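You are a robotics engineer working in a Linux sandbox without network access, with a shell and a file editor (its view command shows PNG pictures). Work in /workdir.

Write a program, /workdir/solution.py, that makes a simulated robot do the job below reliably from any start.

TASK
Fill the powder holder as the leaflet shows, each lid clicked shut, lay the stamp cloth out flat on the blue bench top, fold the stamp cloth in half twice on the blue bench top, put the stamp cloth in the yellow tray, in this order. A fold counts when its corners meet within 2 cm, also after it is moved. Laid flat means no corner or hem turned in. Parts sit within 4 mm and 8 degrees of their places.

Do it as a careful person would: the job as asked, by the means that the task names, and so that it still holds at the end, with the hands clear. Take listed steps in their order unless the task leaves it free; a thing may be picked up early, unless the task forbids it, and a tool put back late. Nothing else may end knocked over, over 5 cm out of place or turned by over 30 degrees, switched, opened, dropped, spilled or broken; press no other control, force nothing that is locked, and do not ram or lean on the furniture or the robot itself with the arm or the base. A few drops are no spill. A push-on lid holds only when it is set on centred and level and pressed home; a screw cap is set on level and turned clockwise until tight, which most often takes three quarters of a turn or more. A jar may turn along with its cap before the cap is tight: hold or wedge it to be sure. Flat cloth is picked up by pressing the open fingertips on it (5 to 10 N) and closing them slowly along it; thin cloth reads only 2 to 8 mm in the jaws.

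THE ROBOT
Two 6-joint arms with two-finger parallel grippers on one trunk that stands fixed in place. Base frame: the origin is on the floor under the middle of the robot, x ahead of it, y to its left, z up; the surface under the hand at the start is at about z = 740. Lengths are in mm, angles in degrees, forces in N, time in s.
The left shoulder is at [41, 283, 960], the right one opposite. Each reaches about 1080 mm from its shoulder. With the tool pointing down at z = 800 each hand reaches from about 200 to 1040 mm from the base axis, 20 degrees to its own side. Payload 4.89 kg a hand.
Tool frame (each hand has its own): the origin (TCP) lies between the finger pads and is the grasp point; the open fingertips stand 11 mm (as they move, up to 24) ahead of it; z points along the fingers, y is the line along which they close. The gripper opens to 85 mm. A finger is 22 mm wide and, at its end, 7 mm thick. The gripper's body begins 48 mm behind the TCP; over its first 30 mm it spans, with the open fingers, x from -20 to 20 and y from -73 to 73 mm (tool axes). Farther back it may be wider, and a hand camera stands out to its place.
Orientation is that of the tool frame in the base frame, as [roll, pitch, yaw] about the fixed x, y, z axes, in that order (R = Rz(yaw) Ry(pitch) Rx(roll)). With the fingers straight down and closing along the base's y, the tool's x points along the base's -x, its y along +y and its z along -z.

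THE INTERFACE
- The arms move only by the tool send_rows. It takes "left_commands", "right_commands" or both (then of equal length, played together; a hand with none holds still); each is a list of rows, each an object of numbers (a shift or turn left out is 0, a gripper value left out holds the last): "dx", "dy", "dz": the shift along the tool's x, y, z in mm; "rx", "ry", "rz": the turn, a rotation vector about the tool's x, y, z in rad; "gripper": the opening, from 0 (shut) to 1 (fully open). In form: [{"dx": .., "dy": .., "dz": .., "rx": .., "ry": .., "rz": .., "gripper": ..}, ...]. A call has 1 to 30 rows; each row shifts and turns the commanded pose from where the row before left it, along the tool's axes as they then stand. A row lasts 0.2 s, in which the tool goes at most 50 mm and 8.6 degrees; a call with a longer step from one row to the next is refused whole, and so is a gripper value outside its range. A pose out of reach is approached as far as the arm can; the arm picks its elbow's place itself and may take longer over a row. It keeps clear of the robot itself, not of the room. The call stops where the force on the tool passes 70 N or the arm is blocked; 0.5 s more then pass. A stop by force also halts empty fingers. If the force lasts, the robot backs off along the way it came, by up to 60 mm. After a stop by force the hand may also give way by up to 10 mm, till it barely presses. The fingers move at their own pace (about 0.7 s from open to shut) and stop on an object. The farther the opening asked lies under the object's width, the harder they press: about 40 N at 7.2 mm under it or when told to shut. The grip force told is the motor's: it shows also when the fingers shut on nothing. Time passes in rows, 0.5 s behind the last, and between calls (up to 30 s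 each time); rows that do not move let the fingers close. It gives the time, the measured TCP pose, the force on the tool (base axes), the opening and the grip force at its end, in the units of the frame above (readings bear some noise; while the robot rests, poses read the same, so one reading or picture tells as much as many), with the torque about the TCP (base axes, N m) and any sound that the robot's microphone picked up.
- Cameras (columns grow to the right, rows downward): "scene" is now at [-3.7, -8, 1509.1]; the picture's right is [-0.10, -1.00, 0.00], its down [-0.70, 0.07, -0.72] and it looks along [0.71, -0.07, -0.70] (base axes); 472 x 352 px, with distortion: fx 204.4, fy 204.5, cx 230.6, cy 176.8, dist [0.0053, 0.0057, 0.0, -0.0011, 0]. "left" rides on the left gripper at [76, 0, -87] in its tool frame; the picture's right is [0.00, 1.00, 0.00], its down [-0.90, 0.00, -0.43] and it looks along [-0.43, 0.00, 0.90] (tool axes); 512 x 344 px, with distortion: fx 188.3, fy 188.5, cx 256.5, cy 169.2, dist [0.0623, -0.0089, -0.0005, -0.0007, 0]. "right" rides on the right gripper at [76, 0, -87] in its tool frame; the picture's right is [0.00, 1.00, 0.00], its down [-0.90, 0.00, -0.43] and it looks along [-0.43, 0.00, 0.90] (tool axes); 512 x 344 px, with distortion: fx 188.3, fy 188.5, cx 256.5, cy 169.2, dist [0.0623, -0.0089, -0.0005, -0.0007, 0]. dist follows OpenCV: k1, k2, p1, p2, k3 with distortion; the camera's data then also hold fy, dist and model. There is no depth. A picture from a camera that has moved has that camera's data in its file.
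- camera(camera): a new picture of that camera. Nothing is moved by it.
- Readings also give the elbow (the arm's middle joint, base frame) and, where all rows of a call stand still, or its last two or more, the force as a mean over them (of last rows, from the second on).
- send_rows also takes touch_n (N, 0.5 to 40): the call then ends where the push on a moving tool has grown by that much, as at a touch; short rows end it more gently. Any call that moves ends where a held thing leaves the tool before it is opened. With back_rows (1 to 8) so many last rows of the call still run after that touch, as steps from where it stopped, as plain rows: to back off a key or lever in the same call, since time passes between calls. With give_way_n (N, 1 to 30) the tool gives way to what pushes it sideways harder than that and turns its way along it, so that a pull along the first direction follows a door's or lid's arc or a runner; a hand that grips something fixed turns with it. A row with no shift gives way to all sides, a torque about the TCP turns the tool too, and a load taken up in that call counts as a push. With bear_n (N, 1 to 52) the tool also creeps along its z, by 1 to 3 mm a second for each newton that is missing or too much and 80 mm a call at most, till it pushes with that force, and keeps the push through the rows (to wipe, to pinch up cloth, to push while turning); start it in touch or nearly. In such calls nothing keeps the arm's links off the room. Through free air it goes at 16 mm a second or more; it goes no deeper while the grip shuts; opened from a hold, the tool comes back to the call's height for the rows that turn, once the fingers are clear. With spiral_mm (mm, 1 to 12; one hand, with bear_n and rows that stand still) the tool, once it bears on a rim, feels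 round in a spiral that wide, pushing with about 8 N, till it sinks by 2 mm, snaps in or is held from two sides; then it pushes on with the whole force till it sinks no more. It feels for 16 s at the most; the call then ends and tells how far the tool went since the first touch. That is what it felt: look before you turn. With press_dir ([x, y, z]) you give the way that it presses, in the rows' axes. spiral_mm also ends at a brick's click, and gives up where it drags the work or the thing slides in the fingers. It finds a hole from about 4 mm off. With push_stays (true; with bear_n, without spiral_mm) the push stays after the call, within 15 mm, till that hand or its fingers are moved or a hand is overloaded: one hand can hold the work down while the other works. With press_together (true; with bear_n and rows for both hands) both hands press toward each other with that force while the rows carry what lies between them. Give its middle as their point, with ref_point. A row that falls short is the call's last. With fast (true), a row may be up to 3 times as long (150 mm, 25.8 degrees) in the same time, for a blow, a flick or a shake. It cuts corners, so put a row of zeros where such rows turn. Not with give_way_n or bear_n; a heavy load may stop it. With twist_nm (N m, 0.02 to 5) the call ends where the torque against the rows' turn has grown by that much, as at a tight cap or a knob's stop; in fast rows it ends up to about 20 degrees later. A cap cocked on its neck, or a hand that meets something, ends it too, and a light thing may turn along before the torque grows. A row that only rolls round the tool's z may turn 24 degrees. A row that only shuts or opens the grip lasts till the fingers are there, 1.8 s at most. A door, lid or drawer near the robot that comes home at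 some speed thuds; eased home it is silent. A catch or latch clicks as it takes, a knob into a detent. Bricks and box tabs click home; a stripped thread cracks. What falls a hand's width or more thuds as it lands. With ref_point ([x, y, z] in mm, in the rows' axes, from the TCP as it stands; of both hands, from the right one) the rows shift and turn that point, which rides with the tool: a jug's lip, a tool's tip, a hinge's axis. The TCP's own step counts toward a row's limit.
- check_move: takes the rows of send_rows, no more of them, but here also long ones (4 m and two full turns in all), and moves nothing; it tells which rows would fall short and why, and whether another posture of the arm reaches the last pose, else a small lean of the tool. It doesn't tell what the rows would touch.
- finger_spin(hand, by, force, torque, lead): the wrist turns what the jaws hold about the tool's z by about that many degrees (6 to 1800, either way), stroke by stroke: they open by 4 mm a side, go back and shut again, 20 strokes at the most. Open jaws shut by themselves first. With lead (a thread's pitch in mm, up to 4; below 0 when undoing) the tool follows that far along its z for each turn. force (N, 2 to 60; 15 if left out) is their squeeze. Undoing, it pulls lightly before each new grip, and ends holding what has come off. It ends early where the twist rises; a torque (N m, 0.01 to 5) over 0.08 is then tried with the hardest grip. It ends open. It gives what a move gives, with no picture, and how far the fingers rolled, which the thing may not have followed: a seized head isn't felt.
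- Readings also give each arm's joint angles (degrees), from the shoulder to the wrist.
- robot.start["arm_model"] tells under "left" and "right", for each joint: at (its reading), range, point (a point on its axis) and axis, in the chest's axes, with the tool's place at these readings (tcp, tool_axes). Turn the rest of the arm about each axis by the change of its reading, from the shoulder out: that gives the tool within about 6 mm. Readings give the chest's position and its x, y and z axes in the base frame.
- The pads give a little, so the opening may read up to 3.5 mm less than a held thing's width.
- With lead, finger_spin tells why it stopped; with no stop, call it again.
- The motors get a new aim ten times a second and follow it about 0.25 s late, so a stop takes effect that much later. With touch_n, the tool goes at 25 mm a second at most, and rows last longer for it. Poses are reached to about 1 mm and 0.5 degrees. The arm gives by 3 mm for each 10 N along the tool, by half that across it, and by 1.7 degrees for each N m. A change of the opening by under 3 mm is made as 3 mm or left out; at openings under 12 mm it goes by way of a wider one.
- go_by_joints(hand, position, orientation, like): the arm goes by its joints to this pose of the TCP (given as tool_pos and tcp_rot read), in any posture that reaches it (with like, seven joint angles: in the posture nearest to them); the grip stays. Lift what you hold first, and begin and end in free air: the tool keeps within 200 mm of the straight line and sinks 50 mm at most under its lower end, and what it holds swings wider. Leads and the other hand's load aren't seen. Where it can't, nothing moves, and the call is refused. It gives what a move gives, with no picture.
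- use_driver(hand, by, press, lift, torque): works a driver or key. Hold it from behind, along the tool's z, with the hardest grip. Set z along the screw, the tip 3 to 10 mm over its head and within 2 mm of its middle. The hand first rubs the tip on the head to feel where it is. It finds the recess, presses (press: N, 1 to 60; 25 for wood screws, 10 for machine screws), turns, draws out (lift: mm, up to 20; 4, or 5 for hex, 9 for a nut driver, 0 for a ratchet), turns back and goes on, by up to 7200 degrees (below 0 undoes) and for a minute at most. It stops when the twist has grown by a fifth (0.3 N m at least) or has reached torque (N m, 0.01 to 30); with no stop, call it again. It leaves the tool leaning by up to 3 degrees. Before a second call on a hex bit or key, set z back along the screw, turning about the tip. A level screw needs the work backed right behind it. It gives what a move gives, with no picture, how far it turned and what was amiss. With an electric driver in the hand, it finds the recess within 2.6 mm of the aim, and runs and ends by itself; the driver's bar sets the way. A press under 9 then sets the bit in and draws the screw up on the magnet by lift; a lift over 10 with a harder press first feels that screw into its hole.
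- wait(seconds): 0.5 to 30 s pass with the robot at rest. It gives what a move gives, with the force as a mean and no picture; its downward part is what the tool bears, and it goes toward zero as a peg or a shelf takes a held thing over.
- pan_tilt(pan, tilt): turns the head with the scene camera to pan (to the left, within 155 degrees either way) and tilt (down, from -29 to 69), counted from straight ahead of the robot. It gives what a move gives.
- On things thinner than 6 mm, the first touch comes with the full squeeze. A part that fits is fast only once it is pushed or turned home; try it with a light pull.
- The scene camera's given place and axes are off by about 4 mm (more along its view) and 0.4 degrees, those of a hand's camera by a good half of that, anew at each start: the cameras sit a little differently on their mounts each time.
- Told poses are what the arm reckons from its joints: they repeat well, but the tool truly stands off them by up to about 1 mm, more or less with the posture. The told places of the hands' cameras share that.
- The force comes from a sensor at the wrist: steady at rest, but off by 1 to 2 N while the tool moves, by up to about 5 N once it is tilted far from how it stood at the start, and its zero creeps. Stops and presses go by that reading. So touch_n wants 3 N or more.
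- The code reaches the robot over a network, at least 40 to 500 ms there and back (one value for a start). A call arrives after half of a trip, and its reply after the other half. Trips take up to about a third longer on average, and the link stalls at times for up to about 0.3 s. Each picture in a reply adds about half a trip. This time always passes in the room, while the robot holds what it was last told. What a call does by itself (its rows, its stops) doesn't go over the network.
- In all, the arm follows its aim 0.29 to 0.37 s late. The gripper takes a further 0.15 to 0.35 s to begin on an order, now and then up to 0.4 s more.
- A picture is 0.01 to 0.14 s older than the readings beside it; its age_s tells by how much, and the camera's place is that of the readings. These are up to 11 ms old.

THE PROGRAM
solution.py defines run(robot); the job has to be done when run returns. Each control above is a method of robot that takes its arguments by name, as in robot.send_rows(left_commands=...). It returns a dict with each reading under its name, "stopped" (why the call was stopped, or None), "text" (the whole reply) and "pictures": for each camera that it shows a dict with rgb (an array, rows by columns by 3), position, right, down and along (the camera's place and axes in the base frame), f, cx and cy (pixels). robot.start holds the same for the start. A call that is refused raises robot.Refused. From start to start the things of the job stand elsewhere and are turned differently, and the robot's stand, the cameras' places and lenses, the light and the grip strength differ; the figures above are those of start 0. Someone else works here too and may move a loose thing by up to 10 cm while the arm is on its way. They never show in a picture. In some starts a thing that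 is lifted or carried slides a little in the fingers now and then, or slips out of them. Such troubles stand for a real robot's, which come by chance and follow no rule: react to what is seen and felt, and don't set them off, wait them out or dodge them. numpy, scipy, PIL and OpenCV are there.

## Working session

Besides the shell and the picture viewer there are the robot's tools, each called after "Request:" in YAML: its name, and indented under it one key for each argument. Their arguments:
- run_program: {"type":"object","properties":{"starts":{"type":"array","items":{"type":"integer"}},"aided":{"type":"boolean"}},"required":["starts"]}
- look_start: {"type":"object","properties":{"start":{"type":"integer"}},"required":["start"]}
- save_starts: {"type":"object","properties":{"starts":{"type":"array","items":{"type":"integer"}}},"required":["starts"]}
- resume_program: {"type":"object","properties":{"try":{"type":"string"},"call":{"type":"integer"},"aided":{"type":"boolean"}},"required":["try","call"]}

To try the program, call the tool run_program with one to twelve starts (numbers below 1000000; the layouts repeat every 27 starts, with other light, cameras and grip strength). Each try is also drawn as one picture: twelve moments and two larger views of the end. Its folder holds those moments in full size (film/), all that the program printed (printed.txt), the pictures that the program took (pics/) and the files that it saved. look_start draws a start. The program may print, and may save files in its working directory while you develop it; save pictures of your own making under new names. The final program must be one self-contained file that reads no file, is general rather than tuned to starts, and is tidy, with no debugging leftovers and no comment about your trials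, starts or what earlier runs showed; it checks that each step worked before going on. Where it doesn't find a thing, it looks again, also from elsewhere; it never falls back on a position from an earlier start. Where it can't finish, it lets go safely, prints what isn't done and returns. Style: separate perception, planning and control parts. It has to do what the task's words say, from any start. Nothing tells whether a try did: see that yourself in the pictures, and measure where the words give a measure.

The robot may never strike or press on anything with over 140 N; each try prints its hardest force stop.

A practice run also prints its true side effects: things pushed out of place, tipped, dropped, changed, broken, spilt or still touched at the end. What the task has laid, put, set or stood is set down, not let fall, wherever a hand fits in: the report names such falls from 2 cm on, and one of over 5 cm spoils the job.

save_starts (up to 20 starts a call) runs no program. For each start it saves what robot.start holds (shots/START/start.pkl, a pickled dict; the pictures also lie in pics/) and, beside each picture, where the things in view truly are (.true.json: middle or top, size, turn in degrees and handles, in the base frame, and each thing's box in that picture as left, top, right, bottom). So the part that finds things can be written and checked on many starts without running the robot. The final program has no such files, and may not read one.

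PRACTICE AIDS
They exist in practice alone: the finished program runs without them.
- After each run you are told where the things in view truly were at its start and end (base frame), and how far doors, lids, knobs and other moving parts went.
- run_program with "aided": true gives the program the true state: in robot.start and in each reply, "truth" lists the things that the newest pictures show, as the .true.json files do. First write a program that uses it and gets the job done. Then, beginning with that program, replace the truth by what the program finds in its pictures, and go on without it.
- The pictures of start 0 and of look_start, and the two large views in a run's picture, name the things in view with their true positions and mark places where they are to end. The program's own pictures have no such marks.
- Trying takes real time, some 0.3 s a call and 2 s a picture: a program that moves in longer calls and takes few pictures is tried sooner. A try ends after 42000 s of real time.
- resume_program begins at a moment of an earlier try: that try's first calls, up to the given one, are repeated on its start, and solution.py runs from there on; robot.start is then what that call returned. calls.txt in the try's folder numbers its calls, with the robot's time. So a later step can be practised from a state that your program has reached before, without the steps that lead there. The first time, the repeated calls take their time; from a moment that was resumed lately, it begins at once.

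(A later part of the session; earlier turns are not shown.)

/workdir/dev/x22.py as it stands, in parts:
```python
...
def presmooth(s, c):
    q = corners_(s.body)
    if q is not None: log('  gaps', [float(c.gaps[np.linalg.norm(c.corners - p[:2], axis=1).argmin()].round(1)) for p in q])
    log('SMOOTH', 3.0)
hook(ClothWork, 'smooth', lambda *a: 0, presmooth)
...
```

```bash
cd /workdir && cat src/c2_cloth_sight.py src/d3_cloth_plan.py && cat dev/devlib.py dev/devtail.py dev/trace.py dev/dbg.py
```

```text
# ======================================================================================
# Perception: the cloth.
# ======================================================================================

CLOTH_SIZE = np.array([297.0, 244.0])


class Cloth:
    """The cloth's outline on the bench, and the four-sided figure that fits it best.

    The figure's corners and the outline's tips go counter-clockwise, a long side first.
    """

    def __init__(self, outline, whole):
        self.outline, self.whole = outline, whole
        moments = cv2.moments(outline)
        self.centre = np.array([moments['m10'], moments['m01']]) / moments['m00']
        self.spread = moments['m00'] / CLOTH_SIZE.prod()
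        _, size, turn = cv2.minAreaRect(outline)
        self.size = np.sort(size)[::-1]
        self.turn = turn if size[0] > size[1] else turn + 90
        self.ends = [int(np.argmax(outline @ heading(self.turn + a))) for a in (225, 315, 45, 135)]
        self.tips = outline[self.ends].astype(float)
        lines = [self._side(self.ends[k], self.ends[(k + 1) % 4]) for k in range(4)]
        crossings = np.array([np.cross(lines[k - 1], lines[k]) for k in range(4)])
        self.corners = crossings[:, :2] / np.where(np.abs(crossings[:, 2:]) > 1e-6, crossings[:, 2:], 1e-6)
        self.sides = np.linalg.norm(np.roll(self.corners, -1, 0) - self.corners, axis=1)
        self.gaps = np.linalg.norm(self.corners - self.tips, axis=1)

    @classmethod
    def seen_in(cls, view, near, z):
        """The largest patch of the cloth's colour round that place, or None."""
        low = np.asarray(near[:2]) - 330
        points = at_height(plan_grid(low, low + 660, 1.0), z)
        clear = view.sample(view.clear, points)
        patch = cv2.GaussianBlur(view.sample(view.likeness('purple', 0.18), points) * clear, (0, 0), 1) > 0.5
        patch = cv2.morphologyEx(np.uint8(patch), cv2.MORPH_OPEN, np.ones((3, 3)))
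        contours, _ = cv2.findContours(patch, cv2.RETR_EXTERNAL, cv2.CHAIN_APPROX_NONE)
        contour = max(contours, key=cv2.contourArea, default=None)
        if contour is None or cv2.contourArea(contour) < 4000:
            return None
        cells = contour[:, 0, ::-1]
        whole = cv2.erode(clear, np.ones((9, 9)), borderValue=0)[tuple(cells.T)].min() > 0.5
        outline = np.float32(ndimage.gaussian_filter1d(cells + low, 1.5, axis=0, mode='wrap'))
        return cls(outline if cv2.contourArea(outline, True) > 0 else outline[::-1].copy(), whole)

    def _side(self, first, last):
        """The line, as [a, b, c] of ax + by + c = 0, along the outline between two of its points."""
        count = max((last - first) % len(self.outline), 8)
        points = self.outline[(first + np.arange(count // 12, count - count // 12)) % len(self.outline)]
        vx, vy, x, y = cv2.fitLine(points, cv2.DIST_HUBER, 1.0, 0.01, 0.01).ravel()
        return np.array([-vy, vx, vy * x - vx * y], float)

    def side(self, k):
        return self.corners[[k % 4, (k + 1) % 4]]

    def side_facing(self, way, among=range(4)):
        """The number of the figure's side that faces that way most nearly."""
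        return max(among, key=lambda k: -left_of(unit(np.diff(self.side(k), axis=0)[0])) @ way)

    def is_spread(self):
        return self.spread > 0.94 and self.gaps.max() < 24

    def is_flat(self):
        return self.spread > 0.965 and self.gaps.max() < 11 and (self.sides > np.tile(CLOTH_SIZE, 2) - 7.5).all()

    def is_folded(self, times):
        """Whether it is as small a rectangle as a cloth that is neatly halved once or twice."""
        for shares in ((0.5, 1), (1, 0.5)) if times == 1 else ((0.5, 0.5),):
            size = np.tile(np.sort(CLOTH_SIZE * shares)[::-1], 2)
            excess = self.sides - size
            if (excess < np.where(size > 200, 11, 8.5)).all() and excess.min() > -13 and self.gaps.max() < 14:
                return True
        return False

    def hanging_side(self, depths, layered):
        """The ends, left first, of the side that droops over the front edge as if it lay flat, and of the far side."""
        side = self.side_facing([-1, 0])
        near, far = self.side(side), self.side(side + 2)[::-1]
        if not layered:
            return far + (near - far) * (depths / np.linalg.norm(near - far, axis=1)).clip(1, 1.1)[:, None], far
        way, middle = unit((far - near).sum(0)), far.mean(0)
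        return [ends - np.outer((ends - middle) @ way + depth, way) for ends, depth in ((near, depths.mean()), (far, 0))]

    def overhang(self, front):
        """The left and right ends of the part that stands out over the bench's edge, or None."""
        beyond = self.outline[self.outline[:, 0] < front - 4]
        return beyond[[np.argmax(beyond @ [-1, side]) for side in (1, -1)]] if len(beyond) > 60 else None

    def wedge(self, index, reach):
        """The outline's angle at one of its points, and the way into the cloth from there."""
        ring = np.roll(self.outline, -index, 0) - self.outline[index]
        beyond = np.linalg.norm(ring, axis=1) > reach
        ahead, behind = bearing(ring[beyond.argmax()]), bearing(ring[::-1][beyond[::-1].argmax()])
        angle = (behind - ahead) % 360
        return angle, heading(ahead + angle / 2)

    def points(self):
        """Where the outline is pointed like a corner: (index, how unlike a corner) for each such place."""
        indices = np.arange(0, len(self.outline), 2)
        angles = np.array([[self.wedge(i, reach)[0] for reach in (14, 30)] for i in indices])
        mean = angles.mean(1)
        best = (mean == ndimage.minimum_filter1d(mean, 25, mode='wrap')) & (mean < 145)
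        return list(zip(indices[best], np.maximum(angles[best] - [100, 95], 0).mean(1)))

    def hems(self):
        """Stretches of the outline that look like a whole hem, as (flaw, first index, last index)."""
        found = []
        for (first, first_flaw), (second, second_flaw) in itertools.permutations(self.points(), 2):
            stretch = np.roll(self.outline - self.outline[first], -first, 0)[:(second - first) % len(self.outline) + 1]
            wave = np.abs(stretch @ left_of(unit(stretch[-1]))).max()
            short = CLOTH_SIZE - np.linalg.norm(stretch[-1])
            miss = np.maximum(short - 4, -2 * (short + 6)).clip(0).min()
            if wave < 38 and miss < 30:
                found.append((0.5 * (first_flaw + second_flaw) + 0.5 * wave + miss, first, second))
        return found


# ======================================================================================
# Planning: the cloth.
# ======================================================================================

# `closings` are the bearings along which the fingers close; `length` is how far the cloth will hang down from them.
Pinch = collections.namedtuple('Pinch', 'cost hands points closings swerves length')
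FAR, LEFT, NEAR, RIGHT = range(4)
FACE_YAW = {hand: -90.0 * SIDE[hand] for hand in HANDS}
STOW_YAW = -90.0
# The way of a hem that is folded over, in shares of its length: low, so that it never pulls on what lies.
FOLD_WAY = np.array([[0, 0.05], [0.04, 0.1], [0.12, 0.18], [0.22, 0.27], [0.32, 0.34], [0.42, 0.38], [0.52, 0.37],
                     [0.62, 0.32], [0.72, 0.25], [0.82, 0.17], [0.91, 0.09], [0.97, 0.035], [1, 0]])


def plan_line(world, blocks):
    """The y at which there is most room to lay the cloth out."""
    lines = CLOTH_LINE + np.arange(-90, 130, 10)
    area = plan_grid((world.front, -165), (world.front + CLOTH_SIZE[0] + 20, 166), 15.0).reshape(-1, 2)
    room = [min(block.gap(area + [0, line]).min() for block in blocks) for line in lines]
    return lines[np.argmax(np.minimum(room, 15) - 0.15 * np.abs(lines - CLOTH_LINE))]


def length_from(ends):
    """How far the cloth extends from the hem between these ends."""
    return CLOTH_SIZE[int(np.linalg.norm(ends[1] - ends[0]) > CLOTH_SIZE.mean())]


def quarter(degrees):
    """Which of FAR, LEFT, NEAR and RIGHT lies that way."""
    return round(degrees / 90) % 4


def best_hem(cloth, doubts):
    """The likeliest whole hem, given how doubtful each quarter is, as (quarter, first, last); or None."""
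    rated = []
    for flaw, first, last in cloth.hems():
        facing = quarter(bearing(cloth.outline[last] - cloth.outline[first]) - 90)
        rated.append((flaw + doubts[facing], facing, first, last))
    return min(rated)[1:] if rated and min(rated)[0] < 24 else None


def walls_of(tray):
    return [Block(tray.at(side * (tray.half - 3)), tray.top, np.where(side, 3, tray.half), tray.turn)
            for side in np.array([[1, 0], [0, 1], [-1, 0], [0, -1]])]


def hem_pinches(cloth, first, last, opening):
    """Pinches at a hem's ends. They close across it, as closing along it would have to stretch it."""
    ends = cloth.outline[[first, last]]
    angles = np.clip([cloth.wedge(index, 55)[0] for index in (first, last)], 60, 92)
    sides = bearing(ends[1] - ends[0]) + np.array([angles[0], 180 - angles[1]])
    points = ends + heading(sides) * (opening / 2 + 10) + heading(sides + [-90, 90]) * 13
    return [Pinch(cost, HANDS, points[::way], sides[::way], (0, 15, -15), length_from(ends) - opening - 8)
            for cost, way in ((0, -1), (40, 1))]


def heap_pinches(cloth, doubts, opening):
    """Pinches at pairs of a crumpled cloth's points that may be the ends of a hem."""
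    pinches = []
    for (first, first_flaw), (second, second_flaw) in itertools.permutations(cloth.points(), 2):
        ends = cloth.outline[[first, second]]
        across = (cloth.outline - ends[0]) @ left_of(unit(ends[1] - ends[0]))
        inward = np.array([cloth.wedge(index, 32)[1] for index in (first, second)])
        if 120 < np.linalg.norm(ends[1] - ends[0]) < 310:
            cost = 0.6 * (first_flaw + second_flaw + min(across.max(), -across.min()))
            cost += doubts[quarter(bearing(ends.mean(0) - cloth.centre))]
            pinches.append(Pinch(cost, HANDS, ends + inward * (opening / 2 + 2), bearing(inward) + 90,
                                 (0, 20, -20, 40, -40, 65, -65, 90), CLOTH_SIZE[1] - 20))
    return sorted(pinches, key=lambda pinch: pinch.cost)[:16]


def corner_pinches(cloth, way, opening):
    """Pinches for one hand at the cloth's points, those that lie farthest that way first."""
    indices = [index for index, _ in cloth.points()] or cloth.ends
    return [Pinch((cloth.centre - cloth.outline[index]) @ way, [hand], [cloth.outline[index] + inward * (opening / 2 + 6)],
                  [bearing(inward) + 90], (0, 20, -20, 45, -45, 90), CLOTH_SIZE[0])
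            for index in indices for inward in cloth.wedge(index, 32)[1:] for hand in HANDS]


def lift_of(pinch):
    """How far the hands turn when they lift the pinch, and how far apart they then are."""
    if len(pinch.hands) == 1:
        return 0.0, 150.0
    across = pinch.points[0] - pinch.points[1]
    return wrap(90 - bearing(across)), np.clip(np.linalg.norm(across) - 10, 150, 260)


def pinch_poses(hand, point, closings, turn, opening, blocks):
    """Poses with the fingertips on the bench at that point, from which the hand can turn that far, with costs."""
    number, flip, lean = (a.ravel() for a in np.meshgrid(range(len(closings)), (-90, 90), (0, 10, -10, 20, -20, 30, -30)))
    lowest = np.stack([11.0 * np.sign(lean), 0 * lean, np.full(lean.shape, tip_ahead(opening))], -1)
    poses = unwound(hand, pose_with(lowest, at_height(point, BENCH_Z), closings[number] + flip, lean))
    stretch, roll = arm_posture(hand, shifted(poses, dz=75))[:2]
    good = within_reach(hand, poses, 3) & within_reach(hand, shifted(poses, dz=75), 3)
    good &= (clearance(hand, poses, opening + 6, blocks) > 2) & (np.abs(poses[:, 3] + turn + 15 * SIDE[hand]) < 150)
    costs = np.abs(lean) + 0.4 * np.abs(closings[number] - closings[0]) + 0.04 * np.abs(roll) + 0.2 * (stretch - 780).clip(0)
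    order = [k for k in np.argsort(costs) if good[k]][:12]
    return poses[order], costs[order]


def plan_lift(pinches, opening, front, blocks):
    """The best of the pinches that the hands can make, and their poses; or None."""
    plans = []
    for pinch in pinches:
        turn, span = lift_of(pinch)
        poses, costs = zip(*(pinch_poses(hand, point, closing + np.array(pinch.swerves), turn, opening, blocks)
                             for hand, point, closing in zip(pinch.hands, pinch.points, pinch.closings)))
        if not all(map(len, poses)) or abs(turn) > 120 or min(x for x, _ in pinch.points) < front + 6:
            continue
        total = costs[0]
        if len(poses) == 2:
            pairs = poses[0][:, None], poses[1][None]
            lifted = (p * np.eye(6)[3] + [front, SIDE[hand] * span / 2, TRAVEL_Z, turn, 0, 0] for hand, p in zip(HANDS, pairs))
            apart = np.minimum(hands_apart(*pairs, opening=60) - 5, hands_apart(*lifted, opening=0))
            total = costs[0][:, None] + costs[1] + 0.5 * np.maximum(50 - apart, 0) + 1e4 * (apart < 12)
        best = np.unravel_index(total.argmin(), total.shape)
        plans.append((pinch.cost + 0.3 * total[best] + 0.25 * abs(turn), pinch,
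                      {hand: options[k] for hand, options, k in zip(pinch.hands, poses, best)}))
    best = min(plans, key=lambda plan: plan[0], default=[np.inf])
    return best[1:] if best[0] < 1e3 else None


def plan_tow(ends, goal, blocks):
    """The hands' first and last poses for drawing a hem square to `goal` by its ends; None if they cannot."""
    turn, span = wrap(-90 - bearing(ends[1] - ends[0])), np.linalg.norm(ends[1] - ends[0])
    places = np.array([[46, span / 2 - 28], [46, 28 - span / 2]])
    starts, goals = ({hand: np.array([*place, BENCH_Z + tip_ahead(0), yaw, 0, 0]) for hand, place in zip(HANDS, pair)}
                     for pair, yaw in ((ends.mean(0) + turned(places, -turn), -turn), (goal + places, 0)))
    free = all(within_reach(hand, shifted(starts[hand], dz=75))
               and clearance(hand, traced([starts[hand], goals[hand]]), 0, blocks).min() > 4 for hand in HANDS)
    return (starts, goals) if free else None


def swing(starts, ends, count=8):
    """Paths on which both hands turn about the point between them, drawn back as far as their reach demands."""
    shares = np.linspace(0, 1, count + 1)[1:, None]
    paths = {hand: starts[hand] + (unwound(hand, ends[hand]) - starts[hand]) * shares for hand in HANDS}
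    middle = (paths['left'] + paths['right'])[:, :2] / 2
    first, last = ((poses['left'] - poses['right'])[:2] / 2 for poses in (starts, ends))
    half = turned(first, wrap(bearing(last) - bearing(first)) * shares[:, 0])
    half *= 1 + (np.linalg.norm(last) / np.linalg.norm(first) - 1) * shares
    backs = np.arange(0, 120, 5)[:, None, None] * np.eye(6)[0]
    paths = {hand: np.hstack([middle + SIDE[hand] * half, paths[hand][:, 2:]]) - backs for hand in HANDS}
    least = np.all([within_reach(hand, paths[hand]) for hand in HANDS], 0).argmax(0)
    return {hand: paths[hand][least, np.arange(count)] for hand in HANDS}


def wiped(hand, pose, opening):
    """Where fingers that have opened on the cloth go to draw out the pleat that they leave."""
    way = unit(axes_of(pose)[:2, 1])
    return shifted(pose, *(way * np.sign(way @ [1, SIDE[hand]]) * opening / 2 + [2, 6 * SIDE[hand]]))


def plan_shove(press, end, turn, opening, blocks):
    """A hand and its two poses for sliding the cloth by a point that it presses on; None if there are none."""
    plans = []
    for hand, offset, lean in itertools.product(HANDS, (0, 45, -45, 90, -90), (0, 15, -15, 30, -30)):
        yaws = offset - 15 * SIDE[hand] + np.array([-turn, turn]) / 2
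        poses = pose_with([11.0 * np.sign(lean), 0, tip_ahead(opening)], at_height([press, end], BENCH_Z), yaws, lean)
        path = traced([shifted(poses[0], dz=75), *poses, shifted(poses[1], dz=80)])
        if within_reach(hand, path, 3).all() and clearance(hand, path, opening, blocks).min() > 4:
            plans.append((arm_posture(hand, path)[0].max() + abs(offset) + 10 * abs(lean), hand, poses))
    return min(plans, key=lambda plan: plan[0])[1:] if plans else None


def plan_stow(tray, length, depth, blocks):
    """The bearing of a wall of the tray, and poses that draw a folded cloth in over it; None if there are none.

    The cloth is `depth` long, and `length` of it hangs from the right hand. The rim keeps its layers together.
    """
    wall, rim = tray.half.mean(), tray.top - BENCH_Z
    steps = [(wall + 48, length + 70), (wall + 48, length + 7), (wall - 10, length + 5),
             (wall - 0.6 * length, rim + 0.55 * length), (wall - length, rim + 0.1 * length), (depth / 2 - length - 4, 16)]
    turns = sorted(tray.turn % 90 + np.array([-90, 0, 90]), key=lambda turn: abs(turn - 65))[:2]
    for last_pitch, first_pitch, lean, turn in itertools.product((28, 18, 8, 0), (0, 15, 30), (0, -8, 8), turns):
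        pitches = np.interp(range(6), [2, 5], [first_pitch, last_pitch])
        poses = np.array([tip_pose(at_height(tray.centre + heading(turn) * x, BENCH_Z + z), pitch, STOW_YAW, lean, turn)
                          for (x, z), pitch in zip(steps, pitches)])
        hem = tray.centre + turned(plan_grid((wall + 48, -75), (wall + 70, 76), 15.0), turn)
        if (within_reach('right', poses, 6).all() and clearance('right', traced(poses), 24, blocks).min() > 2
                and min(block.gap(hem).min() for block in blocks) > 5):
            return turn, poses
    return None


def first_reachable(hands, options, poses_of, spare=8.0):
    """The first option whose poses, given by poses_of(hand, option), these hands can all reach."""
    return next((option for option in options if all(within_reach(hand, poses_of(hand, option), spare).all()
                                                     for hand in hands)), options[-1])


import time, os, pickle, re
T0 = time.time()
START = int((re.findall(r'start(\d+)', os.getcwd()) or [0])[-1])
def log(*a):
    with open('log.txt', 'a') as f: print(*[np.round(x, 1).tolist() if isinstance(x, (np.ndarray, float)) else x for x in a], file=f)
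_send = Body.send
def send(self, rows, **o):
    ok = _send(self, rows, **o)
    if not ok: log('   !', round(self.state['clock'], 1), [l[:150] for l in self.state['text'].split('\n') if 'reach' in l or 'stop' in l])
    return ok
Body.send = send
def truth(b): return {t['name']: t for t in b.state.get('truth', [])}
def rep(b, tag, hands=HANDS):
    log(f"{tag} t={b.state['clock']:.1f}/{time.time()-T0:.0f}", *[f"| {h[0]} {np.round(b.pose(h)).astype(int).tolist()} F={np.round(b.force(h),1).tolist()} w={b.width(h)}" for h in hands])
def cl(b, tag):
    t = truth(b).get('stamp cloth')
    if not t: log('  ', tag, 'no truth'); return None
    c = np.array(t['own_corners'])
    log('  ', tag, (c-[0,0,740]).astype(int).tolist(), 'open', t['lies_open'], 'top', t['top_z'], 'sides', np.round(np.linalg.norm(c-np.roll(c,-1,0),axis=1)).astype(int).tolist())
    return c
def snap(b, view, name, c, r=190):
    g = plan_grid((c[0]-r, c[1]-r), (c[0]+r, c[1]+r), 1.0)[::-1, ::-1]
    im = np.clip(view.sample(view.rgb, at_height(g, 742))*1.3, 0, 255).astype(np.uint8)
    t = truth(b).get('stamp cloth')
    for k, p in enumerate(t['own_corners'] if t else []):
        q = (int(c[1]+r-1-p[1]), int(c[0]+r-1-p[0])); cv2.circle(im, q, 2, (255,255,0), -1)
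    cv2.putText(im, f'{START} {name}', (5,15), 0, .5, (255,255,255), 1)
    cv2.imwrite(f'top_{name}.png', im[..., ::-1])

_run = run
def run(robot):
    try: _run(robot)
    except Exception:
        import traceback; log(traceback.format_exc())
    log('END real', time.time() - T0)
# ---- development tracing
TRUE = {}; NOW = {}; N = [0]; PICS = []
NAME = {p: (p.name.replace(' jar', ' powder jar').replace(' lid', ' jar lid').replace('dabber', 'anti static dabber').replace('brush', 'powder brush')) for p in PARTS}
def blook(self, hand):
    p = self.robot.camera(camera=hand); self.state = dict(self.state, truth=p.get('truth', [])); TRUE.update(truth(self))
    v = self.view = View(p['pictures'][hand], self.cast[hand], self.mount.get(hand)); self.cast[hand] = v.cast; self.pic = p['pictures'][hand]
    PICS.append(dict(pic=self.pic, hand=hand, mount=self.mount.get(hand), cast=v.cast, truth=truth(self), clock=self.state['clock'])); pickle.dump(PICS[-1], open(f'pic_{len(PICS):03d}.pkl', 'wb'))
    return v
Body.look = blook
def hook(cls, name, after, before=None):
    f = getattr(cls, name)
    def g(self, *a, **k):
        if before: before(self, *a, **k)
        r = f(self, *a, **k); after(self, r, *a, **k); return r
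    setattr(cls, name, g)
def send(self, rows, **o):
    ok = _send(self, rows, **o); s = self.state
    if not ok and ('touch_n' not in o or 'as much as was asked' not in str(s['stopped'])) and 'spiral_mm' not in o: log('   !', round(s['clock'], 1), str(s['stopped'])[:110], [l[:110] for l in s['text'].split('\n') if 'reach' in l])
    if NOW.get('pose') is not None and ('touch_n' in o or 'bear_n' in o):
        h = next(iter(rows)); NOW['text'] += ' %s%s' % ('T' if 'touch_n' in o else 'B%d' % o['bear_n'], (self.pose(h) - NOW['pose'])[:3].round(1).tolist()) + ('*' if s.get('heard') else '')
        if 'spiral_mm' in o and 'it sank and bears' not in str(s['stopped']): NOW['text'] += ' <' + str(s['stopped'])[28:120] + '>'
    return ok
Body.send = send
_T = Trouble.__init__
def T_(self, *a): _T(self, *a); log('   TROUBLE', a, NOW.get('text', ''), 'pic', len(PICS)); NOW.update(pose=None, text='')
Trouble.__init__ = T_
def err(name, xy): return (np.array(xy) - TRUE[name]['centre'][:2]).round(1).tolist() if name in TRUE else '?'
hook(World, 'update', lambda s, r, v: log('survey', r, 'pic', len(PICS), 'front', s.front, 'worst', max([0] + [int(np.linalg.norm(err(NAME[p], q))) for p, q in s.loose.items() if NAME[p] in TRUE])))
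hook(HolderWork, 'calibrate', lambda s, r, h: (h in s.body.mount and not NOW.get(h)) and (NOW.update({h: 1}), log('mount', h, s.body.mount[h].round(2).tolist())))
hook(HolderWork, 'slide', lambda s, r, c, g: log('holder', s.world.holder.centre.round(), round(s.world.holder.turn), err('powder holder', s.world.holder.centre), 'cost %.1f' % c(s.world.holder.centre[None], np.array([s.world.holder.turn]))[0], 't', round(s.body.state['clock'])))
def picked(s, r, part, carry, end): NOW['text'] = f"{part.name} {r.hand[0]}{-r.pick[4]:.0f} err{err(NAME[part], s.world.loose[part])} w{s.body.width(r.hand)}"
hook(HolderWork, 'pick', picked)
def sighted(s, r, hand, near):
    if NOW.get('part'): NOW['pose'] = grip_pose(s.world.seat(NOW['part']) + UP * NOW['part'].hold, NOW['part'].width, *NOW['carry'].place[3:5]); NOW['part'] = None
hook(HolderWork, 'sight_holder', sighted)
hook(HolderWork, 'insert', lambda *a: NOW.update(pose=None), lambda s, part, carry: NOW.update(part=part, carry=carry))
hook(HolderWork, 'press_shut', lambda s, r, *a: NOW.update(text=NOW['text'] + ' pressed ' + s.body.heard))
_shows = shows_at
def shows_at(view, part, foot):
    points = at_height(foot[:2] + plan_grid((-1, -1), (1.1, 1.1), 0.25) * part.disc / 2, foot[2] + part.height)
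    NOW['text'] += ' seen %.2f' % view.sample(view.likeness(part.colour), points).mean(); return _shows(view, part, foot)
hook(HolderWork, 'advance', lambda s, r, p: (log(round(s.body.state['clock']), NOW['text']), NOW.update(text='')))
_route = route
def route(hand, start, goal, opening, blocks, height, load=()):
    r = _route(hand, start, goal, opening, blocks, height, load)
    if r is None:
        g = unwound(hand, goal)
        log('NOROUTE', hand, np.array(start), g, 'h', height, 'reach', within_reach(hand, start, -3), within_reach(hand, g, -3), np.round(arm_posture(hand, start)[:2]), np.round(arm_posture(hand, g)[:2]), 'cl', clearance(hand, start, opening, blocks, load), clearance(hand, g, opening, blocks, load))
    return r
```

```bash
cd /workdir && sed -i "s/log('SMOOTH', 3.0)/log('SMOOTH', SWEEP_HEIGHT)/" dev/x22.py && bash dev/build.sh dev/trace.py dev/trace2.py dev/dbg.py dev/x22.py && cat dev/dry.sh && (SKIP=1 TMO=200 N=1 timeout 300 dev/dry.sh 3 | tail -20)
```

```text
#!/bin/bash
# dry runs of several starts, two at a time, with terse output
cd /workdir; printf '%s\n' "$@" | xargs -P 2 -I{} sh -c 'OMP_NUM_THREADS=1 timeout ${TMO:-150} python3 dev/sim.py {} 1 > /tmp/o{}.txt 2>&1'
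for s in "$@"; do grep -v -E '^Trying|^$' /tmp/o$s.txt | tail -${N:-5} | cut -c1-170; grep -h -E "NOROUTE|TROUBLE|Error" /tmp/mock/start$s/log.txt | head -2 | cut -c1-200; done
3 calls 128 pics 22 clock 293 cpu 27 placed 10
```

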